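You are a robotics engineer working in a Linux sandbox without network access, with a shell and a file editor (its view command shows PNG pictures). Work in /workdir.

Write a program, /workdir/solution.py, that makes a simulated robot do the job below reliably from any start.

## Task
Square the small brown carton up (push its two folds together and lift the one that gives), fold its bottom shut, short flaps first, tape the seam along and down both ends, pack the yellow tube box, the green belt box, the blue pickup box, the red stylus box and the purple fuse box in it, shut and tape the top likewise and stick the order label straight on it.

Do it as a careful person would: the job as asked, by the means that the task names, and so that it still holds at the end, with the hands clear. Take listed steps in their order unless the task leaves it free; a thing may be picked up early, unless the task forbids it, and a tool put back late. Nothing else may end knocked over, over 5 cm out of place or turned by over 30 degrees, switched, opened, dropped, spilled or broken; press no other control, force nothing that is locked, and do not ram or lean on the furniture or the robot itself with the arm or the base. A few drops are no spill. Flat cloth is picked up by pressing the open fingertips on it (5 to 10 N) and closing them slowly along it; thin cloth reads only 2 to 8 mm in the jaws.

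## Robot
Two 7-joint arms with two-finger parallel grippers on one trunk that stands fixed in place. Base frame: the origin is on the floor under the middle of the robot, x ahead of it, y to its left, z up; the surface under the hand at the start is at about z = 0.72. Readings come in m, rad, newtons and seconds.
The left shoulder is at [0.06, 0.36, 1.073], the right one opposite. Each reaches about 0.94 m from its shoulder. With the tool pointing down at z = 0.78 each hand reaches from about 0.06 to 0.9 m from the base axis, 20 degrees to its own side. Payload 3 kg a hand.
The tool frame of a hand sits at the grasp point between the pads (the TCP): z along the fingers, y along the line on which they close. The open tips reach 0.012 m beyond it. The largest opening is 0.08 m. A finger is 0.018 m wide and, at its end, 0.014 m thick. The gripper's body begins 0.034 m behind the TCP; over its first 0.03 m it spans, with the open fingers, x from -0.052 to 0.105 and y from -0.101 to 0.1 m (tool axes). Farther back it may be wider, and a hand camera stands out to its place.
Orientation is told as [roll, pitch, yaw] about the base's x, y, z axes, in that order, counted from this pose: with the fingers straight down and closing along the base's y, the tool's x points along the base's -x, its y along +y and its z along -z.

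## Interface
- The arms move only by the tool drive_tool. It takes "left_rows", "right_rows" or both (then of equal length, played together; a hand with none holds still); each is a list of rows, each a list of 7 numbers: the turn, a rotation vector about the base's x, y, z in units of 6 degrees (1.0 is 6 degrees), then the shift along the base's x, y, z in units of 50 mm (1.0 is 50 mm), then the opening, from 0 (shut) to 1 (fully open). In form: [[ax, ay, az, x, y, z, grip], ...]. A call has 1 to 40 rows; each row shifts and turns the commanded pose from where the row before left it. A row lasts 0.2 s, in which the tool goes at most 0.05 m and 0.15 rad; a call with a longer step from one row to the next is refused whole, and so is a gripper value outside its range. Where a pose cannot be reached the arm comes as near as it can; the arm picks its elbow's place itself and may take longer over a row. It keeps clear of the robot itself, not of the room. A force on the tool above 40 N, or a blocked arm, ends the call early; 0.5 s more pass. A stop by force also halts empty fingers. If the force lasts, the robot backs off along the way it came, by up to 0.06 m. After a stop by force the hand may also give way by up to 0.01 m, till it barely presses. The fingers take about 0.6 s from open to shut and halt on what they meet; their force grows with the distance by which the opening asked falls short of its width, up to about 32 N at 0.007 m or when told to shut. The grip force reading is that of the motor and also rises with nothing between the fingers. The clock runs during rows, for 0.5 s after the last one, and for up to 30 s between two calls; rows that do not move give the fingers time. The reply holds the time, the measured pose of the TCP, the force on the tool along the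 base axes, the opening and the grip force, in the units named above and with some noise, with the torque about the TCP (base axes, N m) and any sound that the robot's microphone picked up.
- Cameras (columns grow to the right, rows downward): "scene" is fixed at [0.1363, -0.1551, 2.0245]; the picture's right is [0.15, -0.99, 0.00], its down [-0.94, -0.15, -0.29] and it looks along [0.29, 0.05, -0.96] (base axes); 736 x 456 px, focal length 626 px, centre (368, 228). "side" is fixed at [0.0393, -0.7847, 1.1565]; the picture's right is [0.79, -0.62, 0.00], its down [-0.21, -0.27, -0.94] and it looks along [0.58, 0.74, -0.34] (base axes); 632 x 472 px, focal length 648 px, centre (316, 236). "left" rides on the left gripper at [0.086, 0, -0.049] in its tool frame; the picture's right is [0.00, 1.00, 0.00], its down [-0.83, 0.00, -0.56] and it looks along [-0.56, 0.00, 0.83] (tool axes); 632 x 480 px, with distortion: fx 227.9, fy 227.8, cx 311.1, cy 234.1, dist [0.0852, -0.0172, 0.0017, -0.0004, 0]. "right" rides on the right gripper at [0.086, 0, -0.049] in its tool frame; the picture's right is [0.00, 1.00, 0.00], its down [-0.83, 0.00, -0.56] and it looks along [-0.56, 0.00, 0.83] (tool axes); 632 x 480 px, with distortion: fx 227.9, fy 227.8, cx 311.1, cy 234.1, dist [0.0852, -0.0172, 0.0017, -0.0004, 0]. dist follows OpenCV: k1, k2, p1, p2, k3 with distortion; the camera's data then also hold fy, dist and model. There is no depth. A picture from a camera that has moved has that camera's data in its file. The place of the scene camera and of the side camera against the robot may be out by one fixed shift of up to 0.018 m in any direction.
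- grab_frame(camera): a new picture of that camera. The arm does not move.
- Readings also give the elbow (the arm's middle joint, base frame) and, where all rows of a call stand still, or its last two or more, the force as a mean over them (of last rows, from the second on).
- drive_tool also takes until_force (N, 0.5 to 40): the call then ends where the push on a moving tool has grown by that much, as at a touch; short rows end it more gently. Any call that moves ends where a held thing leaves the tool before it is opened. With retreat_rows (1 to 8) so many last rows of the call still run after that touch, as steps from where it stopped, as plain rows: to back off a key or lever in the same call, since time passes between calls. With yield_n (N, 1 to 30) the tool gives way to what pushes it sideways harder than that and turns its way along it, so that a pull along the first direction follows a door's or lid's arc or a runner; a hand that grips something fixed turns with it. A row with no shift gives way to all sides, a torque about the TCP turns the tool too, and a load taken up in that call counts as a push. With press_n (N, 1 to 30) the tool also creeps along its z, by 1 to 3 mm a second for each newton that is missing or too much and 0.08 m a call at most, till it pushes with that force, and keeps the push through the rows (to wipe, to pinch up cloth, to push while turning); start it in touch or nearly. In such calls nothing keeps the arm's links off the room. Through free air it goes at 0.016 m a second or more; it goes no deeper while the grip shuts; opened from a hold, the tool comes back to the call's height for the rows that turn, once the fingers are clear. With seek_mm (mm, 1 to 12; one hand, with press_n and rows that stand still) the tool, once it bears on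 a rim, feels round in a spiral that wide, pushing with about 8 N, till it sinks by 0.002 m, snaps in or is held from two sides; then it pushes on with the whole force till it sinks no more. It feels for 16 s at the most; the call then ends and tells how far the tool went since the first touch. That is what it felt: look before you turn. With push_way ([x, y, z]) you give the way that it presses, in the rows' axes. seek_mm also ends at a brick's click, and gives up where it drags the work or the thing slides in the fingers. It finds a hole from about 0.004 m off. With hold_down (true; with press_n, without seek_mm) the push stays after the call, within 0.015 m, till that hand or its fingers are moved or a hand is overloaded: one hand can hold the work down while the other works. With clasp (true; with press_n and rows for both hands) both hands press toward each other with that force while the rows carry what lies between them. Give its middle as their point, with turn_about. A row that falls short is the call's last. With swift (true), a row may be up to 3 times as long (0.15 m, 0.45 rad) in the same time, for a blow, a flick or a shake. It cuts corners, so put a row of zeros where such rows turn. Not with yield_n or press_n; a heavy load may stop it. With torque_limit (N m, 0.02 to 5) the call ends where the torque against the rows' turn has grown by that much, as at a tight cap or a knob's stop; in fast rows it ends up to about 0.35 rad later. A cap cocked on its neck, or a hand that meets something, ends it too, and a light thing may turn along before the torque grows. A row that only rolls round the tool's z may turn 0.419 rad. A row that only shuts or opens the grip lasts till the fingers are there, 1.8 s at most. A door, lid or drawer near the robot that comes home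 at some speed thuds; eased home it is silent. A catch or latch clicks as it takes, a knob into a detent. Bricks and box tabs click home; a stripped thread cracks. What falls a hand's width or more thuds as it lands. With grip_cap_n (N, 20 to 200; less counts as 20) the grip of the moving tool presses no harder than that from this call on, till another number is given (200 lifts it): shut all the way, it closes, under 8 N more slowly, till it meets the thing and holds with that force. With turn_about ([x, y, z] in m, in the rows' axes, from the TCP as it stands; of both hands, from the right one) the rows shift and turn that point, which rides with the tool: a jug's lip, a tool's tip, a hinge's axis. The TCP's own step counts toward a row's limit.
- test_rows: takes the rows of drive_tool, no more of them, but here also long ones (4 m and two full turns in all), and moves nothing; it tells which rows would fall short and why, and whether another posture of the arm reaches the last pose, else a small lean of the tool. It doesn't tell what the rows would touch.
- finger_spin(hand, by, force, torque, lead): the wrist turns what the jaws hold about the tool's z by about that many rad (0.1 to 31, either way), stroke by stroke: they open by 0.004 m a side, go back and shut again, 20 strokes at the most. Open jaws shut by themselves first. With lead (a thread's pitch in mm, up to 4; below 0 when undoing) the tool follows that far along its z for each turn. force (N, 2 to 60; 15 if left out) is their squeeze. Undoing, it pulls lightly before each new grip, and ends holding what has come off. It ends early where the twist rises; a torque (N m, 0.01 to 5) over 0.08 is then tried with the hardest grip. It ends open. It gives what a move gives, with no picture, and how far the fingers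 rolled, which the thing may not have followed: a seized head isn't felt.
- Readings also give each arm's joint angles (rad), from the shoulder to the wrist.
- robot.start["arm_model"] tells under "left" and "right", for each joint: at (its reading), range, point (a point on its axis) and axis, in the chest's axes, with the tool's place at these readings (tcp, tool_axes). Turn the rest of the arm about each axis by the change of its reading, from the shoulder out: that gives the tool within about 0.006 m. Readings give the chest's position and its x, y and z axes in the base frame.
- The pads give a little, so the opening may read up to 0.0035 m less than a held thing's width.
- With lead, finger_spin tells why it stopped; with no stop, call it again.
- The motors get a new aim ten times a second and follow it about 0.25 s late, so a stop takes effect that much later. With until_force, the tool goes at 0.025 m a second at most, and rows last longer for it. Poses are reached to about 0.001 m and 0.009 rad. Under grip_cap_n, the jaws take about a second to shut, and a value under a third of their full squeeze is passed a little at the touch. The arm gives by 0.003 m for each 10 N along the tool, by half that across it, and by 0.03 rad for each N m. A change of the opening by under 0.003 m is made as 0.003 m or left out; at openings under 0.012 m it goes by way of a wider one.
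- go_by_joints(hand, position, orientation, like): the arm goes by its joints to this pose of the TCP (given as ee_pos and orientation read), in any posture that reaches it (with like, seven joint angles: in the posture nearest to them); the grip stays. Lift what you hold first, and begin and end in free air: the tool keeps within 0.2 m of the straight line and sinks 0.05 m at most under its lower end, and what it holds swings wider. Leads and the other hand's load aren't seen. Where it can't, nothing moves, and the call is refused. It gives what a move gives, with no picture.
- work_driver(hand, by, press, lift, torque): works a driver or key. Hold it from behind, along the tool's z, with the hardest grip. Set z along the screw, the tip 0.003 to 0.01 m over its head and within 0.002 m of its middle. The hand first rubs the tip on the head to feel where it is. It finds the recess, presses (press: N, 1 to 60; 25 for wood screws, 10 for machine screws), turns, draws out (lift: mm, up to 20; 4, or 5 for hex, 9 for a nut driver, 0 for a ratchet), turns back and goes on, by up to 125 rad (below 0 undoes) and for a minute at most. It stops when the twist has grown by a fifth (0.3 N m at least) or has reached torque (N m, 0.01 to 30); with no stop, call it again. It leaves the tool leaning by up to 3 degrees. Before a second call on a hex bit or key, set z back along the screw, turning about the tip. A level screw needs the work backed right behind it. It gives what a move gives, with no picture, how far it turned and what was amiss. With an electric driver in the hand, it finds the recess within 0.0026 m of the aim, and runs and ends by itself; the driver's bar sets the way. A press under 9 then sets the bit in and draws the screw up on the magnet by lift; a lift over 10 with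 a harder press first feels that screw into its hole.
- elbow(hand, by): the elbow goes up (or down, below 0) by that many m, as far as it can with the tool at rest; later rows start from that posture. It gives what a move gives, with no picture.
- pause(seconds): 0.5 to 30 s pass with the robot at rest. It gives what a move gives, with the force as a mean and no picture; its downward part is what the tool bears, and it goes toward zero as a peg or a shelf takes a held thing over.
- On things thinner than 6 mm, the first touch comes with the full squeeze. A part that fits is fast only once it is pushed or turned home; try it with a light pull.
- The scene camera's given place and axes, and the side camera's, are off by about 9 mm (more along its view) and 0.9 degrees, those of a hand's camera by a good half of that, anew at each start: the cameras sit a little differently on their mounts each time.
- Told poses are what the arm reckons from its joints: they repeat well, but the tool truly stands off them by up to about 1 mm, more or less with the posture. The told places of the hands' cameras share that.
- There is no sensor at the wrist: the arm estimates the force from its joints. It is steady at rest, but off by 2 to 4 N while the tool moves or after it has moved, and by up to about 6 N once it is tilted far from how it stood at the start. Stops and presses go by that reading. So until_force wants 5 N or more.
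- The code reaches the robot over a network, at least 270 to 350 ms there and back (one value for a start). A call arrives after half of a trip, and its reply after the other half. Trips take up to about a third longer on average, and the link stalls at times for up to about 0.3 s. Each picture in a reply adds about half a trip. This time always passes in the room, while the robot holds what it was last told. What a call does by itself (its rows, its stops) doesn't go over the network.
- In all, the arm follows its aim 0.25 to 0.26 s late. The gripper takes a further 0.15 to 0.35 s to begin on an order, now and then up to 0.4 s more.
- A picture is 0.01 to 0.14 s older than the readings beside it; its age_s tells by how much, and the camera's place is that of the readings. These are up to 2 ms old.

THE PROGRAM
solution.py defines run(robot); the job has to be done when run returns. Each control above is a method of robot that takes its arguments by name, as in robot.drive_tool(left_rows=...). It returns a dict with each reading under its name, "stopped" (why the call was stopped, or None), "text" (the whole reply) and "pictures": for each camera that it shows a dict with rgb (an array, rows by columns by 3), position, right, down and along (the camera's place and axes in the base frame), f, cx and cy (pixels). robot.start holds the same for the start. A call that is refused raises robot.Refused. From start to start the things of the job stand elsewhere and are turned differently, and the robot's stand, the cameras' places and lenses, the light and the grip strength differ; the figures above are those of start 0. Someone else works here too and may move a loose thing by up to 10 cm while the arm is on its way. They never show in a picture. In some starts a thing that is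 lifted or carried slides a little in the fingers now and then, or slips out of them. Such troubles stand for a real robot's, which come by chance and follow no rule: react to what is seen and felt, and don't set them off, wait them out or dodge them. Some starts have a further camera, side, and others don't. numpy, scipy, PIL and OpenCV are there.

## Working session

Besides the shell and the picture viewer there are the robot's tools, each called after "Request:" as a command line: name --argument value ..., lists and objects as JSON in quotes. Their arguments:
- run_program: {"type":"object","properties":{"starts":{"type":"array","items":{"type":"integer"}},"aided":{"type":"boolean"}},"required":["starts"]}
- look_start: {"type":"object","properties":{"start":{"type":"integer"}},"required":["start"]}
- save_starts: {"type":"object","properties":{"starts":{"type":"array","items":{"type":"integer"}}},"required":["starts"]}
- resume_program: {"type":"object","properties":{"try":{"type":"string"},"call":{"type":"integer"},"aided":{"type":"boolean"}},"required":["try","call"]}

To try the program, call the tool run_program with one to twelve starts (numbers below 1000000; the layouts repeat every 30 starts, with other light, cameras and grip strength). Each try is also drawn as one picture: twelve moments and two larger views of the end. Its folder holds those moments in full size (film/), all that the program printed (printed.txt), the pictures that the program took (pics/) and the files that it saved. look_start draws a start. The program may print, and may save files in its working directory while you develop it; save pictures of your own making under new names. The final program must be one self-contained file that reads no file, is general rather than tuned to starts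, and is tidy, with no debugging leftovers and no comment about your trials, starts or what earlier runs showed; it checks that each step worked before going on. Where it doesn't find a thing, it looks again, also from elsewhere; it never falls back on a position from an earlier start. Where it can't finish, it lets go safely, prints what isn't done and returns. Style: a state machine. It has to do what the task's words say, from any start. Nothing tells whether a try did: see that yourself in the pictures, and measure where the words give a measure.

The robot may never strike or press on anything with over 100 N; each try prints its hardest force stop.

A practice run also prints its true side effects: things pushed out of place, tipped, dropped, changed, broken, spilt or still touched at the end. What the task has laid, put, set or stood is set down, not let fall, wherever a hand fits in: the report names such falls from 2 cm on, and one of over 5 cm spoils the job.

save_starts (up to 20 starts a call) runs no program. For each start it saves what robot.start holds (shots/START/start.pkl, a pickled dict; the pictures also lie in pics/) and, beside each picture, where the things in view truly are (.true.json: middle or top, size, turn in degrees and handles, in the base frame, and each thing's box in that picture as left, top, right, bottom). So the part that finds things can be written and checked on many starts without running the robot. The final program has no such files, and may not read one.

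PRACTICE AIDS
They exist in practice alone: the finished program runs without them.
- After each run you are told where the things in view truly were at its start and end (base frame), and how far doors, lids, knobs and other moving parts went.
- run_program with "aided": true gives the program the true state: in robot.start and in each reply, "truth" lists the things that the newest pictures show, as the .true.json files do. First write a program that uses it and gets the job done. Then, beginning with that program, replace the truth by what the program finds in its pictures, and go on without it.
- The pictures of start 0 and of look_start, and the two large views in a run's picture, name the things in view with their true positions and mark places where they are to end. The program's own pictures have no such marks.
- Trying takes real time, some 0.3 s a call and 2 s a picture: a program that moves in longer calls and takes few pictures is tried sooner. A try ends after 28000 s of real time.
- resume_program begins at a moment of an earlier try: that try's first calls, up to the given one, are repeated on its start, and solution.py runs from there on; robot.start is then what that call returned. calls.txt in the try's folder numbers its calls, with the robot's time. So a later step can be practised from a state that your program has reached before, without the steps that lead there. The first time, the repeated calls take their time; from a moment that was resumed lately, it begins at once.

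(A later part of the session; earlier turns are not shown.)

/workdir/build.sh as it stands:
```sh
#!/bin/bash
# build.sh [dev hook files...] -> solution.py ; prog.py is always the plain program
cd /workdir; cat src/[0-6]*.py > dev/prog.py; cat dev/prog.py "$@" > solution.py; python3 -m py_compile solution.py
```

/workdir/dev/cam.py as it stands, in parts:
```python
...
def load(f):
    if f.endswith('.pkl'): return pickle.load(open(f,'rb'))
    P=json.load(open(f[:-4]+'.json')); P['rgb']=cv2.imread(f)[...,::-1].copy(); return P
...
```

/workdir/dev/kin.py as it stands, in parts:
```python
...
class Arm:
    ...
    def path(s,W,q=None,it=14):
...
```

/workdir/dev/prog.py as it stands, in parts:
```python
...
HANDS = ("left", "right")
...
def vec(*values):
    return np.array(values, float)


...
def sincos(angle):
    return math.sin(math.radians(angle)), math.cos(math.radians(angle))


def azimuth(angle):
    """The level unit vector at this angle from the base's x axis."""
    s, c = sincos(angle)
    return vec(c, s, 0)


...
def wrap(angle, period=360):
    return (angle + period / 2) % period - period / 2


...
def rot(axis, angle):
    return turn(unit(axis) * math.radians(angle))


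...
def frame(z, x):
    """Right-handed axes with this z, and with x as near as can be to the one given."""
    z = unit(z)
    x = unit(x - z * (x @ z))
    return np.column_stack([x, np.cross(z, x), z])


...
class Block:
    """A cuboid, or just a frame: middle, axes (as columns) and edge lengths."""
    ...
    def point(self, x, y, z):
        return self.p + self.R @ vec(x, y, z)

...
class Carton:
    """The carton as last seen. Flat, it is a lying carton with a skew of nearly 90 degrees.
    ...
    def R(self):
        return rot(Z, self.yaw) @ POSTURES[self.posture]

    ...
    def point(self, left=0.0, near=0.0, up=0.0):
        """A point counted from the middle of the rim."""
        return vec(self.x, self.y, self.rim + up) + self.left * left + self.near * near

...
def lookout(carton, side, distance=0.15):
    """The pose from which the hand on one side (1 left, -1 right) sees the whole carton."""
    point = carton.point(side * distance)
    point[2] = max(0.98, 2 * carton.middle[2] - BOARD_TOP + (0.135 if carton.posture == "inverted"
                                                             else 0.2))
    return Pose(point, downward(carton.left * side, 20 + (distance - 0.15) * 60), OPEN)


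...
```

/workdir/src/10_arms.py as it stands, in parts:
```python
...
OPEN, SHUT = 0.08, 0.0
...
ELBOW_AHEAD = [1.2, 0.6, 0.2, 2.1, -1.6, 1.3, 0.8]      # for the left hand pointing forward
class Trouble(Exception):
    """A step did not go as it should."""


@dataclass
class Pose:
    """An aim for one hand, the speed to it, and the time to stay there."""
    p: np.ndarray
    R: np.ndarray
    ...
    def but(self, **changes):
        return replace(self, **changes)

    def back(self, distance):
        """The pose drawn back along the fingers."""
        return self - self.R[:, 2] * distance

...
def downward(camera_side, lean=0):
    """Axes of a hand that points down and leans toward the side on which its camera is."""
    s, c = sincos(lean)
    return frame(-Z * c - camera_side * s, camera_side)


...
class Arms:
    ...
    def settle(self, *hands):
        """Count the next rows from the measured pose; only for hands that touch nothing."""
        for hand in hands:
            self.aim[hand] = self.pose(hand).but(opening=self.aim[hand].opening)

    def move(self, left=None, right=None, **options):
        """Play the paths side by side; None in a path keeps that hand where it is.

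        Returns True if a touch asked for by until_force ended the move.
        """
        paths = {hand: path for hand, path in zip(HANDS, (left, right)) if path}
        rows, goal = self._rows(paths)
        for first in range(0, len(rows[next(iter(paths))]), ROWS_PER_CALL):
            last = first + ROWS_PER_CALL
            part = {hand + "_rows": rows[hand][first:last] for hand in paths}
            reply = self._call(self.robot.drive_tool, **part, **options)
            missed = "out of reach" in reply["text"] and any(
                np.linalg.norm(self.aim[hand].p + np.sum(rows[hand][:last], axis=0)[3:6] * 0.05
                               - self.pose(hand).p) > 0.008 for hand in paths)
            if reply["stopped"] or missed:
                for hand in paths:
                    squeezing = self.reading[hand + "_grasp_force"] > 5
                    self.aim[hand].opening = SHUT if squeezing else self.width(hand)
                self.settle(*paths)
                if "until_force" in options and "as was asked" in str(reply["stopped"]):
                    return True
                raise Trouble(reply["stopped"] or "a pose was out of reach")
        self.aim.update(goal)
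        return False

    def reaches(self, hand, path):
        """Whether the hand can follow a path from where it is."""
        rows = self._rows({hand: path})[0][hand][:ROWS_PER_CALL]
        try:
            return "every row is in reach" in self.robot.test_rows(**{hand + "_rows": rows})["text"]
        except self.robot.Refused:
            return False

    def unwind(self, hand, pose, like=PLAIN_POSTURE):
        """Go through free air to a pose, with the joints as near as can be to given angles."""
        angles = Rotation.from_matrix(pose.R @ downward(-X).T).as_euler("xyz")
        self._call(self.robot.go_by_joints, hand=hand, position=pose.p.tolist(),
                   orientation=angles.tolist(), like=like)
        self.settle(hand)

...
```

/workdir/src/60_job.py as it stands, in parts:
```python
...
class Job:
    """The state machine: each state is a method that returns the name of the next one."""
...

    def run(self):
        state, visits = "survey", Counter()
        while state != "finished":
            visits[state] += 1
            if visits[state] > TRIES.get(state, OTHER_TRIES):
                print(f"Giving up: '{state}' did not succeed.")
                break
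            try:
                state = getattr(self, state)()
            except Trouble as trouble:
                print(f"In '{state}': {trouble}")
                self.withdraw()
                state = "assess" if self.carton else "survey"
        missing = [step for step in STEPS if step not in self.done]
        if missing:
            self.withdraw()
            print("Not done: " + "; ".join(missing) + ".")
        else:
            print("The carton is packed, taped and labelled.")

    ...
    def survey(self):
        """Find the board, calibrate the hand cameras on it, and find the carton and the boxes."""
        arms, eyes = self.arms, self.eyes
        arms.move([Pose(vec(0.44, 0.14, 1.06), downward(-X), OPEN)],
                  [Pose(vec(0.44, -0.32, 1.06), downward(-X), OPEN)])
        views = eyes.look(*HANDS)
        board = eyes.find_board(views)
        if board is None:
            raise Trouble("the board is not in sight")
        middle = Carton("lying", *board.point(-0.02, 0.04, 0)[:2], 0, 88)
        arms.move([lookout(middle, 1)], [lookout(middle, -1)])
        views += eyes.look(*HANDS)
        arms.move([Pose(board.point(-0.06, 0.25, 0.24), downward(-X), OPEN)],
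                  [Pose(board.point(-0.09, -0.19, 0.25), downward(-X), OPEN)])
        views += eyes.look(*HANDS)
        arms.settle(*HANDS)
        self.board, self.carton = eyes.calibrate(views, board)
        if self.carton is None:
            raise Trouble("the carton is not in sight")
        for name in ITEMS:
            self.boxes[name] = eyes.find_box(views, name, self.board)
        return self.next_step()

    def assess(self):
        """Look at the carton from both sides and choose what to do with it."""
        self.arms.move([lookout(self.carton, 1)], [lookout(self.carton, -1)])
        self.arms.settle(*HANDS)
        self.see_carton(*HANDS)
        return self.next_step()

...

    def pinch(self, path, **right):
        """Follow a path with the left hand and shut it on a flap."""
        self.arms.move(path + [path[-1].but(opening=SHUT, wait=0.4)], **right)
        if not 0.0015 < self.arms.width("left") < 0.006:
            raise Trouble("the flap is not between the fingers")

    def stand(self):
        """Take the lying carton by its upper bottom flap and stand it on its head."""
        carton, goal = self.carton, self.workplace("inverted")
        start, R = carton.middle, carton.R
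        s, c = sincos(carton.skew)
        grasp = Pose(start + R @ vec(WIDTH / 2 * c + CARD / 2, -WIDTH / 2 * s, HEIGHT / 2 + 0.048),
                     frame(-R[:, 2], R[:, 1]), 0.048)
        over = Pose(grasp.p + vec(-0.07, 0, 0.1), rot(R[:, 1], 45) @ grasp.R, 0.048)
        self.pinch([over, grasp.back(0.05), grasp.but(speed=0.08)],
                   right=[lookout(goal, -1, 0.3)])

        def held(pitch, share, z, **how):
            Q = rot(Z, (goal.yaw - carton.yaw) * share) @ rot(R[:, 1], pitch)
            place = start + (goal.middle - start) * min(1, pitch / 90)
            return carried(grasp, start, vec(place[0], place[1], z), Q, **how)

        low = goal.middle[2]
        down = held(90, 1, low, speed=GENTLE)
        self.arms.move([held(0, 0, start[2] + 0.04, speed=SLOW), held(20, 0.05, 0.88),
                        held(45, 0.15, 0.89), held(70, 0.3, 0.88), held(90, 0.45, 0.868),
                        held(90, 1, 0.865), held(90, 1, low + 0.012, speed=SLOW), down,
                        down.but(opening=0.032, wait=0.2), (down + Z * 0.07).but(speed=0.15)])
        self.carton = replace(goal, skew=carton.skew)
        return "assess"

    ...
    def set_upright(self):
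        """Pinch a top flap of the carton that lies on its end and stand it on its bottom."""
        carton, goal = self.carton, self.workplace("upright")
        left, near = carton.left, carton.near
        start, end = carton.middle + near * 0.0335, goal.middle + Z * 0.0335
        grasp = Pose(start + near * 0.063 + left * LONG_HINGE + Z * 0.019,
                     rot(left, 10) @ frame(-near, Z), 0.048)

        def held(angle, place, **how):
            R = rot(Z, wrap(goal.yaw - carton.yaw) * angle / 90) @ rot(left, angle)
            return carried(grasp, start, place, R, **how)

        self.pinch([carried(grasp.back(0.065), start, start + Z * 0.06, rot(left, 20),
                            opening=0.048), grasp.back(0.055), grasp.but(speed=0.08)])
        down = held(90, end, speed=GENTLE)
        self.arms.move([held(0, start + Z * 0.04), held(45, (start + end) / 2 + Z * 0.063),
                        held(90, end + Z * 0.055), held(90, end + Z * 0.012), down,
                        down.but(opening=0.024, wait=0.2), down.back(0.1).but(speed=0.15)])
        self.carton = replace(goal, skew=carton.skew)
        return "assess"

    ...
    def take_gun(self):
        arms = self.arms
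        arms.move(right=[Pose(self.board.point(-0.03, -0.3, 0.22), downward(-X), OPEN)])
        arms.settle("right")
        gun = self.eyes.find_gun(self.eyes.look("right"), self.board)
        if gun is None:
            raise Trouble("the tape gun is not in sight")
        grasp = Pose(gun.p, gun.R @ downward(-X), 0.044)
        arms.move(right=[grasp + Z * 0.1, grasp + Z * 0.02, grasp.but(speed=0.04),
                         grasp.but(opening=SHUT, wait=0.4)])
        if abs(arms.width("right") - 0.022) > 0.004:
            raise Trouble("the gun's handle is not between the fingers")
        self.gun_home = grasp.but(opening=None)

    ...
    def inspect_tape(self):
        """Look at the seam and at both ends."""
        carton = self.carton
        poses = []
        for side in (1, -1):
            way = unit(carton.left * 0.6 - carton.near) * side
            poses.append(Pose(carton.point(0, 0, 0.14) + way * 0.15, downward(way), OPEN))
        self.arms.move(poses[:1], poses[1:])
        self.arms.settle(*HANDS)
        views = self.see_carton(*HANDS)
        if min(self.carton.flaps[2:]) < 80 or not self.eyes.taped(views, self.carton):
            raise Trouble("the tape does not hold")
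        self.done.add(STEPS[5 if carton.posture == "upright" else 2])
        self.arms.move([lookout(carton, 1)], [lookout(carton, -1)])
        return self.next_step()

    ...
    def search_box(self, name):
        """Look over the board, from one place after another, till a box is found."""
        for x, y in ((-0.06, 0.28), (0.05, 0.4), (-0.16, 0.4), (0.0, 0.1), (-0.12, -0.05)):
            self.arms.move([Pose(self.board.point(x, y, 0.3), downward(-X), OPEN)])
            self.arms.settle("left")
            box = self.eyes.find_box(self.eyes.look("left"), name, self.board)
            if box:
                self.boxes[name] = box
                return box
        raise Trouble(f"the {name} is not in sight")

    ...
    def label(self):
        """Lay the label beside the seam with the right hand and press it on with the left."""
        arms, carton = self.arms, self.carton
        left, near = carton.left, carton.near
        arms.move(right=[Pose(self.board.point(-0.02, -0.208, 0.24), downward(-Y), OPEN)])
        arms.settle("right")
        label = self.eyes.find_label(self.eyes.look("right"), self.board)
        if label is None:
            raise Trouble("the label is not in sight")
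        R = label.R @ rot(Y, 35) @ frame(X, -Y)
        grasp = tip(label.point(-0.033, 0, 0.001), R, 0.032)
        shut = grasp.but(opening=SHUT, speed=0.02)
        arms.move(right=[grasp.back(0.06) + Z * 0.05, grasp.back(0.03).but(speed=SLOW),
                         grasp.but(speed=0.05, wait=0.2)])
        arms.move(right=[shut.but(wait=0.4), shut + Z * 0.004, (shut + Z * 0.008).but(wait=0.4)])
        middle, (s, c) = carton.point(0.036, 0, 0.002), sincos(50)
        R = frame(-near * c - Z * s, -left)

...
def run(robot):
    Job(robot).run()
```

Request:
run_program --starts '[0]'

```text
start 0: the program ran to its end; ended at 77 s after 77 calls; force stops 0; side effects: none; picture: runs/050_start0/film.png
truly, at the start (base frame, m): small brown carton middle [0.528, -0.084, 0.732], turned -90.0 degrees; yellow tube box middle [0.679, 0.102, 0.747], turned -90.0 degrees; small brown carton inside top [0.491, -0.084, 0.801], turned -90.0 degrees; green belt box middle [0.599, 0.103, 0.741], turned -90.0 degrees; blue pickup box middle [0.514, 0.148, 0.747], turned -90.0 degrees; red stylus box middle [0.513, 0.068, 0.743], turned -90.0 degrees; purple fuse box middle [0.434, 0.104, 0.741], turned -90.0 degrees; order label middle [0.614, -0.41, 0.805], turned -90.0 degrees; small brown carton back wall middle [0.527, -0.219, 0.74], turned to 178.0 degrees (shut 90.0, open 0.0); small brown carton back top flap middle [0.604, -0.22, 0.74], turned to 0.0 degrees (shut 90.0, open 0.0); small brown carton right wall middle [0.527, -0.252, 0.734], turned to 2.0 degrees (shut 90.0, open 0.0); small brown carton right top flap middle [0.6, -0.252, 0.734], turned to -0.0 degrees (shut 90.0, open 0.0); packing job board middle [0.552, -0.202, 0.725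], turned -90.0 degrees; small brown carton back bottom flap middle [0.449, -0.219, 0.74], turned to 0.0 degrees (shut 90.0, open 0.0); small brown carton right bottom flap middle [0.453, -0.251, 0.734], turned to -0.0 degrees (shut 90.0, open 0.0); label feeder middle [0.652, -0.41, 0.767], turned -90.0 degrees
truly, at the end (base frame, m): small brown carton middle [0.528, -0.084, 0.732], turned -90.0 degrees; yellow tube box middle [0.679, 0.102, 0.747], turned -90.0 degrees; small brown carton inside top [0.491, -0.084, 0.801], turned -90.0 degrees; green belt box middle [0.599, 0.103, 0.741], turned -90.0 degrees; blue pickup box middle [0.514, 0.148, 0.747], turned -90.0 degrees; red stylus box middle [0.513, 0.068, 0.743], turned -90.0 degrees; purple fuse box middle [0.434, 0.104, 0.741], turned -90.0 degrees; order label middle [0.614, -0.41, 0.805], turned -90.0 degrees; label feeder middle [0.652, -0.41, 0.767], turned -90.0 degrees; red tape gun middle [0.552, -0.537, 0.759], turned 180.0 degrees; small brown carton right top flap middle [0.6, -0.252, 0.734], turned to -0.0 degrees (shut 90.0, open 0.0); small brown carton back top flap middle [0.604, -0.22, 0.74], turned to 0.0 degrees (shut 90.0, open 0.0); small brown carton right wall middle [0.527, -0.252, 0.734], turned to 2.0 degrees (shut 90.0, open 0.0); small brown carton back wall middle [0.527, -0.219, 0.74], turned to 178.0 degrees (shut 90.0, open 0.0); carton leaflet middle [0.833, -0.2, 0.853], turned -90.0 degrees; packing job board middle [0.552, -0.202, 0.725], turned -90.0 degrees
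truly, parts that move: small brown carton back wall turns from 90 (shut) to 0 (open) degrees: 178 at the start, 178 to 178 on the way, 178 at the end; small brown carton back top flap turns from 90 (shut) to 0 (open) degrees: 0 at the start, 0 to 0 on the way, 0 at the end; small brown carton right wall turns from 90 (shut) to 0 (open) degrees: 2 at the start, 2 to 2 on the way, 2 at the end; small brown carton right top flap turns from 90 (shut) to 0 (open) degrees: -0 at the start, -0 to -0 on the way, -0 at the end; small brown carton back bottom flap turns from 90 (shut) to 0 (open) degrees: 0 at the start, 0 to 0 on the way, 0 at the end; small brown carton right bottom flap turns from 90 (shut) to 0 (open) degrees: -0 at the start, -0 to -0 on the way, -0 at the end; small brown carton left bottom flap turns from 90 (shut) to 0 (open) degrees: 0 at the start, 0 to 0 on the way, 0 at the end; small brown carton front bottom flap turns from 90 (shut) to 0 (open) degrees: 0 at the start, 0 to 0 on the way, 0 at the end
```

```bash
cd /workdir && cut -c1-190 runs/050_start0/log.txt
```

```text
(0.46, -0.05) stand [ 1.2 -0.2  0.1  2.6 -1.1  0.8  0.5] ok
(0.46, -0.1) stand [ 1.2 -0.1  0.1  2.4 -1.1  0.9  0.5] ok
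(0.51, 0) stand [ 1.1 -0.3  0.   2.7 -1.2  0.7  0.5] ok
(0.51, -0.05) stand [ 1.1 -0.2  0.1  2.6 -1.2  0.8  0.5] ok
(0.51, -0.1) stand [ 1.1 -0.   0.1  2.4 -1.1  0.8  0.5] ok
(0.51, -0.15) stand [ 0.8  0.1  0.4  2.2 -1.1  0.9  0.5] ok
(0.51, -0.2) stand [ 0.9  0.2  0.4  2.1 -1.1  1.   0.4] left: row 1, 2, 3, 4, 5, 6, 7, 8, 9, 10 (row 1: the arm would meet the other arm; short by 0.036 m and 0.227 rad)
(0.56, 0) stand [ 1.  -0.2 -0.   2.6 -1.3  0.6  0.4] ok
(0.56, -0.055) stand [ 1.  -0.1  0.   2.5 -1.2  0.7  0.4] ok
(0.56, -0.2) stand [ 0.8  0.3  0.4  2.  -1.2  0.9  0.4] ok
(0.61, 0) stand [ 0.9 -0.1 -0.1  2.5 -1.3  0.6  0.4] ok
(0.61, -0.15) stand [ 0.7  0.2  0.4  2.1 -1.2  0.8  0.4] ok
(0.66, 0) stand [ 0.7 -0.   0.1  2.4 -1.4  0.5  0.3] ok
(0.66, -0.1) stand [ 0.6  0.2  0.3  2.2 -1.3  0.7  0.3] ok
(0.66, -0.2) stand [ 0.7  0.4  0.4  1.9 -1.2  0.8  0.3] ok
(0.46, -0.05) label 35 ok
(0.46, -0.05) label 50 ok
(0.46, -0.1) label 35 right: row 4, 5, 6, 7, 8, 17, 18 (row 4: joint 5 at its end; short by 0.021 m and 0.0 rad)
(0.46, -0.1) label 50 right: row 17, 18 (row 17: joint 6 at its end; short by 0.013 m and 0.122 rad)
(0.51, 0) label 35 ok
(0.51, 0) label 50 ok
(0.51, -0.05) label 35 ok
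(0.51, -0.05) label 50 ok
(0.51, -0.1) label 35 right: row 4, 5, 6 (row 4: joint 5 at its end; short by 0.005 m and 0.0 rad)
(0.51, -0.1) label 50 ok
(0.51, -0.15) label 35 right: row 4, 5, 6, 7 (row 4: joint 5 at its end; short by 0.031 m and 0.0 rad)
(0.51, -0.15) label 50 right: row 17, 18 (row 17: joint 6 at its end; short by 0.018 m and 0.157 rad)
(0.51, -0.2) label 35 right: row 5, 6, 9 (row 5: joint 2, 5 at its end; short by 0.016 m and 0.017 rad)
(0.51, -0.2) label 50 ok
(0.56, 0) label 35 ok
(0.56, 0) label 50 ok
(0.56, -0.055) label 35 ok
(0.56, -0.055) label 50 ok
(0.56, -0.2) label 35 ok
(0.56, -0.2) label 50 ok
(0.61, 0) label 35 ok
(0.61, 0) label 50 ok
(0.61, -0.15) label 35 ok
(0.61, -0.15) label 50 ok
(0.66, 0) label 35 ok
(0.66, 0) label 50 ok
(0.66, -0.1) label 35 ok
(0.66, -0.1) label 50 ok
(0.66, -0.2) label 35 ok
(0.66, -0.2) label 50 ok
```

```bash
cd /workdir && head -8 runs/050_start0/calls.txt | cut -c1-150; ls runs/047*/pics | head -8; ls runs/047*; python3 - <<'E'
s=open('src/10_arms.py').read()
s=s.replace('''    """A step did not go as it should."""

''','''    """A step did not go as it should."""


class OutOfReach(Trouble):
    """An arm could not follow its path."""

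''',1)
s=s.replace('''                raise Trouble(reply["stopped"] or "a pose was out of reach")
''','''                raise Trouble(reply["stopped"]) if reply["stopped"] else OutOfReach(
                    "a pose was out of reach")
''')
s=s.replace('''    def reaches(self, hand, path):''','''    def travel(self, left=None, right=None):
        """Take empty hands through free air, and leave their arms in a plain posture."""
        poses = {hand: pose for hand, pose in zip(HANDS, (left, right)) if pose}
        try:
            self.move(**{hand: [pose] for hand, pose in poses.items()})
        except OutOfReach:
            pass
        for hand, pose in poses.items():
            joints = self.reading[hand + "_joint angles"]
            wound = abs(joints[2]) > 1.6 or abs(joints[4]) > 1.8 or joints[5] < 0.1
            if wound or np.linalg.norm(self.pose(hand).p - pose.p) > 0.01:
                self.unwind(hand, pose)
        self.settle(*poses)

    def reaches(self, hand, path):''')
open('src/10_arms.py','w').write(s)
s=open('src/60_job.py').read()
def rep(a,b,n=1):
    global s
    assert s.count(a)>=1,a
    s=s.replace(a,b) if n==0 else s.replace(a,b,n)
rep('''        arms.move([Pose(vec(0.44, 0.14, 1.06), downward(-X), OPEN)],
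                  [Pose(vec(0.44, -0.32, 1.06), downward(-X), OPEN)])''','''        arms.travel(Pose(vec(0.44, 0.14, 1.06), downward(-X), OPEN),
                    Pose(vec(0.44, -0.32, 1.06), downward(-X), OPEN))''')
rep("arms.move([lookout(middle, 1)], [lookout(middle, -1)])","arms.travel(lookout(middle, 1), lookout(middle, -1))")
rep('''        arms.move([Pose(board.point(-0.06, 0.25, 0.24), downward(-X), OPEN)],
                  [Pose(board.point(-0.09, -0.19, 0.25), downward(-X), OPEN)])
        views += eyes.look(*HANDS)
        arms.settle(*HANDS)
''','''        arms.travel(Pose(board.point(-0.06, 0.25, 0.24), downward(-X), OPEN),
                    Pose(board.point(-0.09, -0.19, 0.25), downward(-X), OPEN))
        views += eyes.look(*HANDS)
''')
rep('''        self.arms.move([lookout(self.carton, 1)], [lookout(self.carton, -1)])
        self.arms.settle(*HANDS)
''','''        self.arms.travel(lookout(self.carton, 1), lookout(self.carton, -1))
''',0)
rep('''        self.pinch([over, grasp.back(0.05), grasp.but(speed=0.08)],
                   right=[lookout(goal, -1, 0.3)])
''','''        self.arms.move([Pose(over.p + vec(0.05, 0.1, 0.06), downward(-X), 0.048)],
                       [lookout(goal, -1, 0.3)])
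        self.arms.unwind("left", over + Z * 0.03, ELBOW_AHEAD)
        self.pinch([grasp.back(0.05), grasp.but(speed=0.08)])
''')
rep('''    def pinch(self, path, **right):
        """Follow a path with the left hand and shut it on a flap."""
        self.arms.move(path + [path[-1].but(opening=SHUT, wait=0.4)], **right)''','''    def pinch(self, path):
        """Follow a path with the left hand and shut it on a flap."""
        self.arms.move(path + [path[-1].but(opening=SHUT, wait=0.4)])''')
rep('''        arms.move(right=[Pose(self.board.point(-0.03, -0.3, 0.22), downward(-X), OPEN)])
        arms.settle("right")
''','''        arms.travel(right=Pose(self.board.point(-0.03, -0.3, 0.22), downward(-X), OPEN))
''')
rep('''        self.arms.move(poses[:1], poses[1:])
        self.arms.settle(*HANDS)
''','''        self.arms.travel(*poses)
''')
rep("self.arms.move([lookout(carton, 1)], [lookout(carton, -1)])","self.arms.travel(lookout(carton, 1), lookout(carton, -1))")
rep('''            self.arms.move([Pose(self.board.point(x, y, 0.3), downward(-X), OPEN)])
            self.arms.settle("left")
''','''            self.arms.travel(Pose(self.board.point(x, y, 0.3), downward(-X), OPEN))
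''')
rep('''        arms.move(right=[Pose(self.board.point(-0.02, -0.208, 0.24), downward(-Y), OPEN)])
        arms.settle("right")
''','''        arms.travel(right=Pose(self.board.point(-0.02, -0.208, 0.24), downward(-Y), OPEN))
''')
rep("R = label.R @ rot(Y, 35) @ frame(X, -Y)","R = label.R @ rot(Y, 50) @ frame(X, -Y)")
rep("down.but(opening=0.024, wait=0.2), down.back(0.1).but(speed=0.15)])","down.but(opening=0.024, wait=0.2), down.back(0.1).but(speed=0.15)])")
open('src/60_job.py','w').write(s)
E
cat > dev/h_log.py <<'E'


# ---- dev: logging, state saving, resuming
import pickle as _pk, base64 as _b64, time as _time
_LOG=open('log.txt','w'); _SAVED=[]; _GRABS=[]; _TRUTH={}
def log(*a): print(*a,file=_LOG,flush=True)
def _flat(o):
    if isinstance(o,(Block,Carton,Pose)): return (type(o).__name__,{k:_flat(v) for k,v in vars(o).items()})
    if isinstance(o,dict): return {k:_flat(v) for k,v in o.items()}
    return o
def _unflat(o):
    if isinstance(o,tuple) and len(o)==2 and o[0] in ('Block','Carton','Pose'): return globals()[o[0]](**{k:_unflat(v) for k,v in o[1].items()})
    if isinstance(o,dict): return {k:_unflat(v) for k,v in o.items()}
    return o
def _angles(T):
    o=[]
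    for t in T:
        n=t['name']
        if n=='small brown carton': o.insert(0,f"C{t['centre']}y{t['yaw']:.0f}t{t['tilt']}")
        elif 'now' in t and 'carton' in n: o.append(''.join(w[0] for w in n.split()[3:])+f"{t['now']:.0f}")
    return ' '.join(sorted(o)).replace(', ',',')
class Spy:
    def __init__(s,robot): s._r=robot; s.start=robot.start; s.Refused=robot.Refused; s.t=robot.start.get('t',0); s.n=0; s.job=None; s.state=''; s.see(robot.start)
    def see(s,r):
        for t in r.get('truth',[]): _TRUTH[t['name']]=dict(t,seen=s.n)
    def __getattr__(s,name):
        f=getattr(s._r,name)
        def call(**k):
            s.n+=1
            try: r=f(**k)
            except s.Refused as e: log('  #%d'%s.n,name,'REFUSED',e); raise
            s.t=r.get('t',s.t); s.see(r)
            if name=='grab_frame':
                j=s.job; _GRABS.append(dict(n=s.n,cam=k['camera'],state=s.state,t=s.t,truth=dict(_TRUTH),carton=_flat(j.carton),aim=_flat(j.arms.aim),packed=list(j.packed),done=set(j.done)))
                _pk.dump(_GRABS,open('grabs.pkl','wb'))
            elif name=='test_rows':
                if 'fall short' in r['text']: log('  #%d'%s.n,'test:',r['text'][:150].replace('\n',' '))
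            else:
                extra=[l[:170] for l in r['text'].split('\n') if l.startswith('heard') or 'reach' in l]
                hs=[h for h in HANDS if h+'_rows' in k or k.get('hand')==h]
                log('  #%d t%.0f'%(s.n,s.t),name[:5],*[f"{h[0]}{r[h+'_ee_pos']}F{np.round(r[h+'_wrist_force']).astype(int).tolist()}w{r[h+'_gripper_width']}".replace(', ',',') for h in hs],r['stopped'] or '',*extra,_angles(r.get('truth',[])))
            return r
        return call
_KEEP=('board','carton','boxes','packed','done','gun_home')
def _traced(name):
    f=getattr(Job,name)
    def g(self):
        spy=self.arms.robot; spy.state=name
        _SAVED.append(dict(n=spy.n,t=spy.t,state=name,aim=_flat(self.arms.aim),eyes=_flat({k:v for k,v in vars(self.eyes).items() if k!='robot'}),truth=dict(_TRUTH),**{k:_pk.loads(_pk.dumps(_flat(getattr(self,k)))) for k in _KEEP}))
        _pk.dump(_SAVED,open('states.pkl','wb'))
        c=self.carton
        log('[%d] %s t=%.0f'%(len(_SAVED)-1,name,spy.t),c and '%s %.3f %.3f y%.1f s%.0f %s'%(c.posture,c.x,c.y,c.yaw,c.skew,np.round(c.flaps).astype(int)))
        if name==STOP_AT[0] and (STOP_AT[1] is None or c.posture==STOP_AT[1]): raise SystemExit
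        try: return f(self)
        except Trouble as e:
            log('  TROUBLE',e); _TROUBLES.append(e)
            if len(_TROUBLES)>MAX_TROUBLES:
                for cam in ('scene','left','right'): spy.grab_frame(camera=cam)
                print('stop at',name,e); raise SystemExit
            raise
    setattr(Job,name,g)
for _n in 'survey assess clear square stand fold_short fold_long tape inspect_tape tip_over set_upright spread pack label inspect_label shift'.split():
    if hasattr(Job,_n): _traced(_n)
STOP_AT=(None,None); MAX_TROUBLES=0; _TROUBLES=[]; RESUME=None
def run(robot):
    spy=Spy(robot); j=spy.job=Job(spy); first='survey'
    if RESUME:
        S=_pk.loads(_b64.b64decode(RESUME)); first=S['state']; j.arms.aim=_unflat(S['aim']); vars(j.eyes).update(_unflat(S['eyes']))
        for k,v in S['truth'].items(): _TRUTH.setdefault(k,v)
        for k in _KEEP: setattr(j,k,_unflat(S[k]))
    try: j.run(first)
    except SystemExit: pass
    log('END t=%.0f'%spy.t)
E
cat > dev/h_truth.py <<'E'


# ---- dev: truth-driven eyes
def true_carton(T,e):
    C=T['small brown carton']; f=vec(*C['centre']); W=[t for n,t in T.items() if n.endswith(' wall')]; w=max(W,key=lambda t:t['seen'])
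    th=180-w['now'] if w['name'].endswith('back wall') else w['now']
    posture='lying' if f[2]<0.745 else 'upright' if f[2]<0.79 else 'inverted' if abs(f[2]-0.8415)<0.004 else 'on end'
    if posture=='lying':
        yaw=wrap(C['yaw']+90,180); m=f-azimuth(yaw+90)*0.0675*sincos(th)[1]
        return Carton(posture,m[0],m[1],yaw,90-th)
    y0=e.yaw if e and e.posture!='lying' else 100; yaw=y0+wrap(C['yaw']+90-y0,180); sk=(90-th)*(1 if posture=='inverted' else -1); L=azimuth(yaw); N=np.cross(Z,L)
    c=f+0.069*L-N*0.069*math.tan(math.radians(sk)); fl=list(e.flaps if e else (0,0,0,0)); end='top' if posture=='upright' else 'bottom'
    for n,t in T.items():
        if n.endswith(end+' flap') and t['seen']>=C['seen']-2:
            d=vec(*t['pivot'])-c; a,b=d@N,d@L; fl[(0 if a>0 else 1) if abs(a)>abs(b) else (2 if b>0 else 3)]=t['now']
    if min(fl[2:])>75: fl[:2]=90,90
    return Carton(posture,c[0],c[1],yaw,sk,tuple(fl))
def true_board(T):
    if 'packing job board' in T: t=T['packing job board']; return Block(vec(*t['centre'][:2],0.73),rot(Z,t['yaw']+90))
    return Block(vec(*T['label feeder']['centre'][:2],0.73)-[0.101,-0.208,0],np.eye(3))
def true_box(T,name,board):
    t=T[name]; R=rot(Z,t['yaw']); p=vec(*t['centre'])
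    if t['tilt']>3:
        d=p-board.p; out=X*np.sign(d[0]) if abs(d[0])-0.165>abs(d[1])-0.39 else Y*np.sign(d[1]); R=rot(np.cross(Z,out),t['tilt'])@R
    return Block(p,R,vec(*t['size']))
class TrueEyes:
    def __init__(s,robot): s.robot=robot
    def look(s,*cams):
        if len(cams)==2: s.robot.grab_frame(camera='scene')
        return [s.robot.grab_frame(camera=c)['pictures'][c] for c in cams]
    def find_board(s,v): return true_board(_TRUTH)
    def calibrate(s,v,b): return true_board(_TRUTH),true_carton(_TRUTH,None)
    def find_carton(s,v,e,b): return true_carton(_TRUTH,e)
    def find_box(s,v,name,board,expected=None):
        if name not in _TRUTH or _TRUTH[name]['seen']<s.robot.n-10: return None
        b=true_box(_TRUTH,name,board)
        if expected:
            alts=[Block(b.p,b.R@rot(Z,90*k),b.size[[k%2,1-k%2,2]]) for k in range(4)]
            b=min((a for a in alts if np.abs(a.size-expected.size).max()<0.002),key=lambda a:np.abs(a.R-expected.R).sum(),default=b)
        return b
    def find_gun(s,v,b):
        t=_TRUTH['red tape gun']; R=rot(Z,t['yaw']-180); return Block(vec(*t['centre'])+R@vec(0.037,0.016,0.015),R)
    def find_label(s,v,b):
        t=_TRUTH['order label']; return Block(vec(*t['centre']),rot(Z,t['yaw']+90))
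    def taped(s,*a): log('  tape',{k:v for n,t in _TRUTH.items() if 'tape' in n for k,v in t.items() if k in('name','centre')}); return True
    def labelled(s,v,c): log('  label',_TRUTH['order label']); return True
    def shows_inside(s,v,c,name):
        t=_TRUTH[name]; d=vec(*t['centre'])-c.point(); log('  packed',name,'near %.3f left %.3f z %.3f yaw %.0f tilt %.0f'%(d@c.near,d@c.left,t['centre'][2],wrap(t['yaw']-c.yaw-90,180),t['tilt'])); return abs(d@c.near)<0.1 and abs(d@c.left)<0.07
Eyes=TrueEyes
E
cat > dev/resume.py <<'E'
"""resume.py RUNDIR INDEX [state] -> dev/h_resume.py and the call number"""
import sys,pickle,base64,glob,re
d=glob.glob('/workdir/runs/'+sys.argv[1]+'*')[0]; S=pickle.load(open(d+'/states.pkl','rb'))[int(sys.argv[2])]
if len(sys.argv)>3: S['state']=sys.argv[3]
open('/workdir/dev/h_resume.py','w').write("\nRESUME=%r\n"%base64.b64encode(pickle.dumps(S)))
L=open(d+'/calls.txt').read().strip().split('\n')
last=int(re.findall(r'\d+',L[-1])[0]); total=max(int(x) for x in re.findall(r'#(\d+)',open(d+'/log.txt').read()))
print(d,S['state'],'n',S['n'],'t',S['t']); print(*[l[:100] for l in L if re.search(r'\b%s'%re.escape('%.1f'%S['t'])[:-1],l)],sep='\n')
E
sed -i 's/    def run(self):\n        state, visits = "survey", Counter()/X/' src/60_job.py && python3 - <<'E'
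s=open('/workdir/src/60_job.py').read()
s=s.replace('''    def run(self):
        state, visits = "survey", Counter()''','''    def run(self, state):
        visits = Counter()''').replace("Job(robot).run()",'Job(robot).run("survey")')
open('/workdir/src/60_job.py','w').write(s)
E
./build.sh dev/h_log.py dev/h_truth.py; python3 -c "
import json,glob
for s in (17,1):
  for f in glob.glob(f'/workdir/shots/{s}/pics/*scene.true.json'):
    for t in json.load(open(f))['things']:
        if t['name'].endswith('box'): print(s,t['name'],t['centre'],t['size'],t['yaw'],t['tilt'])"
```

```text
1 2.5 s drive_tool
2 5.1 s go_by_joints
3 5.4 s test_rows
4 6.8 s go_by_joints
5 7.1 s test_rows
6 9.3 s go_by_joints
7 9.7 s test_rows
8 10.9 s go_by_joints
203_side.json
203_side.png
216_scene.json
216_scene.png
217_side.json
217_side.png
223_scene.json
223_scene.png
calls.txt
cmd.json
film
film.png
p012_scene.pkl
p013_side.pkl
p019_scene.pkl
p028_side.pkl
p033_scene.pkl
p034_side.pkl
p040_left.pkl
p042_side.pkl
p047_right.pkl
p052_left.pkl
p053_scene.pkl
pics
printed.txt
solution.py
17 yellow tube box [0.764, 0.254, 0.737] [0.085, 0.034, 0.034] 95.0 90
17 green belt box [0.602, 0.246, 0.741] [0.075, 0.045, 0.022] -90.0 0
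17 blue pickup box [0.517, 0.291, 0.747] [0.048, 0.048, 0.034] -90.0 0
17 red stylus box [0.518, 0.211, 0.743] [0.036, 0.03, 0.026] -90.0 0
17 purple fuse box [0.449, 0.233, 0.741] [0.055, 0.03, 0.022] -73.0 0
1 yellow tube box [0.857, 0.286, 0.742] [0.085, 0.034, 0.034] 63.0 23
1 green belt box [0.705, 0.305, 0.741] [0.075, 0.045, 0.022] -90.0 0
1 blue pickup box [0.538, 0.398, 0.745] [0.048, 0.048, 0.034] 97.0 20
1 red stylus box [0.62, 0.27, 0.743] [0.036, 0.03, 0.026] -90.0 0
1 purple fuse box [0.562, 0.3, 0.741] [0.055, 0.03, 0.022] -116.0 0
```

```bash
cd /workdir && sed -i "s/    if t\['tilt'\]>3:/    if 3<t['tilt']<60:/" dev/h_truth.py && sed -i "s/first=S\['state'\]; j.arms.aim/first=S['state']; spy.n=S['n']; j.arms.aim/" dev/h_log.py && ./build.sh dev/h_log.py dev/h_truth.py
```

```text
(no output)
```

Request:
run_program --starts '[0,3,9]' --aided true

```text
start 0: the program ran to its end; ended at 102 s after 42 calls; force stops 0; side effects: sc carton front bottom is still touched; picture: runs/051_start0/film.png
truly, at the start (base frame, m): small brown carton middle [0.528, -0.084, 0.732], turned -90.0 degrees; yellow tube box middle [0.679, 0.102, 0.747], turned -90.0 degrees; small brown carton inside top [0.491, -0.084, 0.801], turned -90.0 degrees; green belt box middle [0.599, 0.103, 0.741], turned -90.0 degrees; blue pickup box middle [0.514, 0.148, 0.747], turned -90.0 degrees; red stylus box middle [0.513, 0.068, 0.743], turned -90.0 degrees; purple fuse box middle [0.434, 0.104, 0.741], turned -90.0 degrees; order label middle [0.614, -0.41, 0.805], turned -90.0 degrees; small brown carton back wall middle [0.527, -0.219, 0.74], turned to 178.0 degrees (shut 90.0, open 0.0); small brown carton back top flap middle [0.604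, -0.22, 0.74], turned to 0.0 degrees (shut 90.0, open 0.0); small brown carton right wall middle [0.527, -0.252, 0.734], turned to 2.0 degrees (shut 90.0, open 0.0); small brown carton right top flap middle [0.6, -0.252, 0.734], turned to -0.0 degrees (shut 90.0, open 0.0); packing job board middle [0.552, -0.202, 0.725], turned -90.0 degrees; small brown carton back bottom flap middle [0.449, -0.219, 0.74], turned to 0.0 degrees (shut 90.0, open 0.0); small brown carton right bottom flap middle [0.453, -0.251, 0.734], turned to -0.0 degrees (shut 90.0, open 0.0); label feeder middle [0.652, -0.41, 0.767], turned -90.0 degrees
truly, at the end (base frame, m): small brown carton middle [0.51, -0.135, 0.842], turned 26.0 degrees; yellow tube box middle [0.679, 0.103, 0.747], turned -90.0 degrees; small brown carton inside top [0.48, -0.074, 0.882], turned 26.0 degrees; green belt box middle [0.599, 0.103, 0.741], turned -90.0 degrees; blue pickup box middle [0.514, 0.148, 0.747], turned -90.0 degrees; red stylus box middle [0.513, 0.068, 0.743], turned -90.0 degrees; purple fuse box middle [0.434, 0.104, 0.741], turned -90.0 degrees; order label middle [0.614, -0.41, 0.805], turned -90.0 degrees; small brown carton left bottom flap middle [0.419, -0.106, 0.901], turned to 58.9 degrees (shut 90.0, open 0.0); small brown carton front bottom flap middle [0.511, -0.139, 0.92], turned to -1.5 degrees (shut 90.0, open 0.0); small brown carton left wall middle [0.391, -0.115, 0.844], turned to 87.2 degrees (shut 90.0, open 0.0); small brown carton left top flap middle [0.391, -0.112, 0.771], turned to 0.0 degrees (shut 90.0, open 0.0); small brown carton front top flap middle [0.51, -0.131, 0.765], turned to 0.4 degrees (shut 90.0, open 0.0); small brown carton back bottom flap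 middle [0.456, -0.011, 0.926], turned to 0.9 degrees (shut 90.0, open 0.0); small brown carton right bottom flap middle [0.547, -0.041, 0.901], turned to 63.6 degrees (shut 90.0, open 0.0); small brown carton back wall middle [0.456, -0.007, 0.849], turned to 92.8 degrees (shut 90.0, open 0.0)
truly, parts that move: small brown carton back wall turns from 90 (shut) to 0 (open) degrees: 178 at the start, 77.7 to 178 on the way, 92.8 at the end; small brown carton back top flap turns from 90 (shut) to 0 (open) degrees: 0 at the start, 0 to 1.6 on the way, 1.6 at the end; small brown carton right wall turns from 90 (shut) to 0 (open) degrees: 2 at the start, 2 to 102.3 on the way, 87.2 at the end; small brown carton right top flap turns from 90 (shut) to 0 (open) degrees: -0 at the start, -0 to -0 on the way, -0 at the end; small brown carton back bottom flap turns from 90 (shut) to 0 (open) degrees: 0 at the start, -1.5 to 3.4 on the way, 0.9 at the end; small brown carton right bottom flap turns from 90 (shut) to 0 (open) degrees: -0 at the start, -0 to 90 on the way, 63.6 at the end; small brown carton left wall turns from 90 (shut) to 0 (open) degrees: 2 at the start, 2 to 102.3 on the way, 87.2 at the end; small brown carton left top flap turns from 90 (shut) to 0 (open) degrees: 0 at the start, 0 to 0 on the way, 0 at the end
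stop at fold_long the long flaps are not shut

start 3: the program ran to its end; ended at 59 s after 33 calls; force stops 1, the hardest at 40 N; side effects: sc carton right is still touched; sc carton back is still touched; sc carton left is still touched; picture: runs/051_start3/film.png
truly, at the start (base frame, m): small brown carton middle [0.435, 0.068, 0.732], turned -90.0 degrees; yellow tube box middle [0.585, 0.255, 0.747], turned -90.0 degrees; small brown carton inside top [0.398, 0.067, 0.801], turned -90.0 degrees; green belt box middle [0.505, 0.255, 0.741], turned -90.0 degrees; blue pickup box middle [0.366, 0.329, 0.747], turned 95.0 degrees; red stylus box middle [0.651, 0.192, 0.733], turned 96.0 degrees; purple fuse box middle [0.34, 0.255, 0.741], turned -90.0 degrees; order label middle [0.523, -0.258, 0.805], turned -90.0 degrees; small brown carton back wall middle [0.435, -0.067, 0.74], turned to 178.0 degrees (shut 90.0, open 0.0); small brown carton back bottom flap middle [0.357, -0.067, 0.74], turned to 0.0 degrees (shut 90.0, open 0.0); small brown carton back top flap middle [0.513, -0.067, 0.74], turned to 0.0 degrees (shut 90.0, open 0.0); packing job board middle [0.46, -0.05, 0.725], turned -90.0 degrees; small brown carton front bottom flap middle [0.357, 0.068, 0.732], turned to 0.0 degrees (shut 90.0, open 0.0); small brown carton left wall middle [0.435, 0.1, 0.738], turned to 2.0 degrees (shut 90.0, open 0.0); small brown carton left bottom flap middle [0.361, 0.1, 0.738], turned to 0.0 degrees (shut 90.0, open 0.0); small brown carton front top flap middle [0.513, 0.068, 0.732], turned to 0.0 degrees (shut 90.0, open 0.0)
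truly, at the end (base frame, m): small brown carton middle [0.437, -0.024, 0.732], turned -90.0 degrees; yellow tube box middle [0.585, 0.255, 0.747], turned -90.0 degrees; small brown carton inside top [0.399, -0.024, 0.801], turned -90.0 degrees; green belt box middle [0.505, 0.255, 0.741], turned -90.0 degrees; blue pickup box middle [0.366, 0.329, 0.747], turned 95.0 degrees; red stylus box middle [0.42, 0.259, 0.743], turned 90.0 degrees; purple fuse box middle [0.34, 0.255, 0.741], turned -90.0 degrees; order label middle [0.523, -0.258, 0.805], turned -90.0 degrees; small brown carton left wall middle [0.437, 0.06, 0.799], turned to 74.7 degrees (shut 90.0, open 0.0); small brown carton back wall middle [0.436, -0.059, 0.866], turned to 105.3 degrees (shut 90.0, open 0.0); small brown carton right wall middle [0.436, -0.144, 0.798], turned to 74.7 degrees (shut 90.0, open 0.0); small brown carton back bottom flap middle [0.359, -0.059, 0.866], turned to 0.0 degrees (shut 90.0, open 0.0); small brown carton left bottom flap middle [0.364, 0.061, 0.799], turned to 0.0 degrees (shut 90.0, open 0.0); small brown carton left top flap middle [0.511, 0.059, 0.799], turned to 0.0 degrees (shut 90.0, open 0.0); small brown carton right bottom flap middle [0.362, -0.143, 0.798], turned to -0.0 degrees (shut 90.0, open 0.0); small brown carton back top flap middle [0.514, -0.06, 0.866], turned to 0.0 degrees (shut 90.0, open 0.0)
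truly, parts that move: small brown carton back wall turns from 90 (shut) to 0 (open) degrees: 178 at the start, 105.3 to 178 on the way, 105.3 at the end; small brown carton back bottom flap turns from 90 (shut) to 0 (open) degrees: 0 at the start, 0 to 0 on the way, 0 at the end; small brown carton back top flap turns from 90 (shut) to 0 (open) degrees: 0 at the start, 0 to 0 on the way, 0 at the end; small brown carton front bottom flap turns from 90 (shut) to 0 (open) degrees: 0 at the start, 0 to 0 on the way, 0 at the end; small brown carton left wall turns from 90 (shut) to 0 (open) degrees: 2 at the start, 2 to 74.7 on the way, 74.7 at the end; small brown carton left bottom flap turns from 90 (shut) to 0 (open) degrees: 0 at the start, 0 to 0 on the way, 0 at the end; small brown carton front top flap turns from 90 (shut) to 0 (open) degrees: 0 at the start, 0 to 0 on the way, 0 at the end; small brown carton left top flap turns from 90 (shut) to 0 (open) degrees: 0 at the start, 0 to 0 on the way, 0 at the end
stop at square stopped in row 32 (right hand): the force on the tool passed its limit at 40 N (the readings are from after the stop); the commanded pose is now the measured one

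start 9: the program ran to its end; ended at 133 s after 56 calls; force stops 1, the hardest at 43 N; side effects: sc carton front bottom is still touched; picture: runs/051_start9/film.png
truly, at the start (base frame, m): small brown carton middle [0.535, -0.082, 0.732], turned -90.0 degrees; yellow tube box middle [0.685, 0.105, 0.747], turned -90.0 degrees; small brown carton inside top [0.498, -0.083, 0.801], turned -90.0 degrees; green belt box middle [0.767, 0.079, 0.736], turned 135.0 degrees; blue pickup box middle [0.504, 0.203, 0.744], turned -12.0 degrees; red stylus box middle [0.691, -0.089, 0.743], turned -75.0 degrees; purple fuse box middle [0.44, 0.105, 0.741], turned -90.0 degrees; order label middle [0.623, -0.408, 0.805], turned -90.0 degrees; small brown carton right wall middle [0.535, -0.25, 0.734], turned to 2.0 degrees (shut 90.0, open 0.0); label feeder middle [0.661, -0.408, 0.767], turned -90.0 degrees; small brown carton back wall middle [0.535, -0.217, 0.74], turned to 178.0 degrees (shut 90.0, open 0.0); small brown carton right bottom flap middle [0.461, -0.25, 0.734], turned to -0.0 degrees (shut 90.0, open 0.0); small brown carton back bottom flap middle [0.457, -0.217, 0.74], turned to 0.0 degrees (shut 90.0, open 0.0); small brown carton right top flap middle [0.609, -0.25, 0.734], turned to -0.0 degrees (shut 90.0, open 0.0); small brown carton back top flap middle [0.613, -0.217, 0.74], turned to 0.0 degrees (shut 90.0, open 0.0); packing job board middle [0.56, -0.2, 0.725], turned -90.0 degrees
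truly, at the end (base frame, m): small brown carton middle [0.501, -0.141, 0.841], turned 27.0 degrees; yellow tube box middle [0.685, 0.105, 0.747], turned -90.0 degrees; small brown carton inside top [0.47, -0.079, 0.879], turned 27.0 degrees; green belt box middle [0.767, 0.079, 0.736], turned 135.0 degrees; blue pickup box middle [0.504, 0.203, 0.744], turned -11.0 degrees; red stylus box middle [0.581, 0.109, 0.743], turned 0.0 degrees; purple fuse box middle [0.44, 0.105, 0.741], turned -90.0 degrees; order label middle [0.623, -0.408, 0.805], turned -90.0 degrees; small brown carton front bottom flap middle [0.502, -0.141, 0.919], turned to -0.2 degrees (shut 90.0, open 0.0); small brown carton left bottom flap middle [0.409, -0.111, 0.899], turned to 58.9 degrees (shut 90.0, open 0.0); small brown carton left wall middle [0.382, -0.123, 0.841], turned to 87.1 degrees (shut 90.0, open 0.0); small brown carton right bottom flap middle [0.537, -0.044, 0.897], turned to 61.2 degrees (shut 90.0, open 0.0); small brown carton right wall middle [0.564, -0.032, 0.841], turned to 87.1 degrees (shut 90.0, open 0.0); small brown carton front top flap middle [0.501, -0.141, 0.764], turned to 0.1 degrees (shut 90.0, open 0.0); packing job board middle [0.56, -0.2, 0.725], turned -90.0 degrees; small brown carton back bottom flap middle [0.445, -0.015, 0.919], turned to 0.8 degrees (shut 90.0, open 0.0)
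truly, parts that move: small brown carton right wall turns from 90 (shut) to 0 (open) degrees: 2 at the start, 2 to 103.9 on the way, 87.1 at the end; small brown carton back wall turns from 90 (shut) to 0 (open) degrees: 178 at the start, 76.1 to 178 on the way, 92.7 at the end; small brown carton right bottom flap turns from 90 (shut) to 0 (open) degrees: -0 at the start, -0 to 99.5 on the way, 61.2 at the end; small brown carton back bottom flap turns from 90 (shut) to 0 (open) degrees: 0 at the start, -1.5 to 5 on the way, 0.8 at the end; small brown carton right top flap turns from 90 (shut) to 0 (open) degrees: -0 at the start, -0 to -0 on the way, -0 at the end; small brown carton back top flap turns from 90 (shut) to 0 (open) degrees: 0 at the start, -0.1 to 1.3 on the way, 1.3 at the end; small brown carton left bottom flap turns from 90 (shut) to 0 (open) degrees: 0 at the start, 0 to 95.5 on the way, 58.9 at the end; small brown carton left wall turns from 90 (shut) to 0 (open) degrees: 2 at the start, 2 to 103.9 on the way, 87.1 at the end
stop at fold_long stopped in row 23 (left hand): the force on the tool passed its limit at 43 N (the readings are from after the stop); the commanded pose is now the measured one
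```

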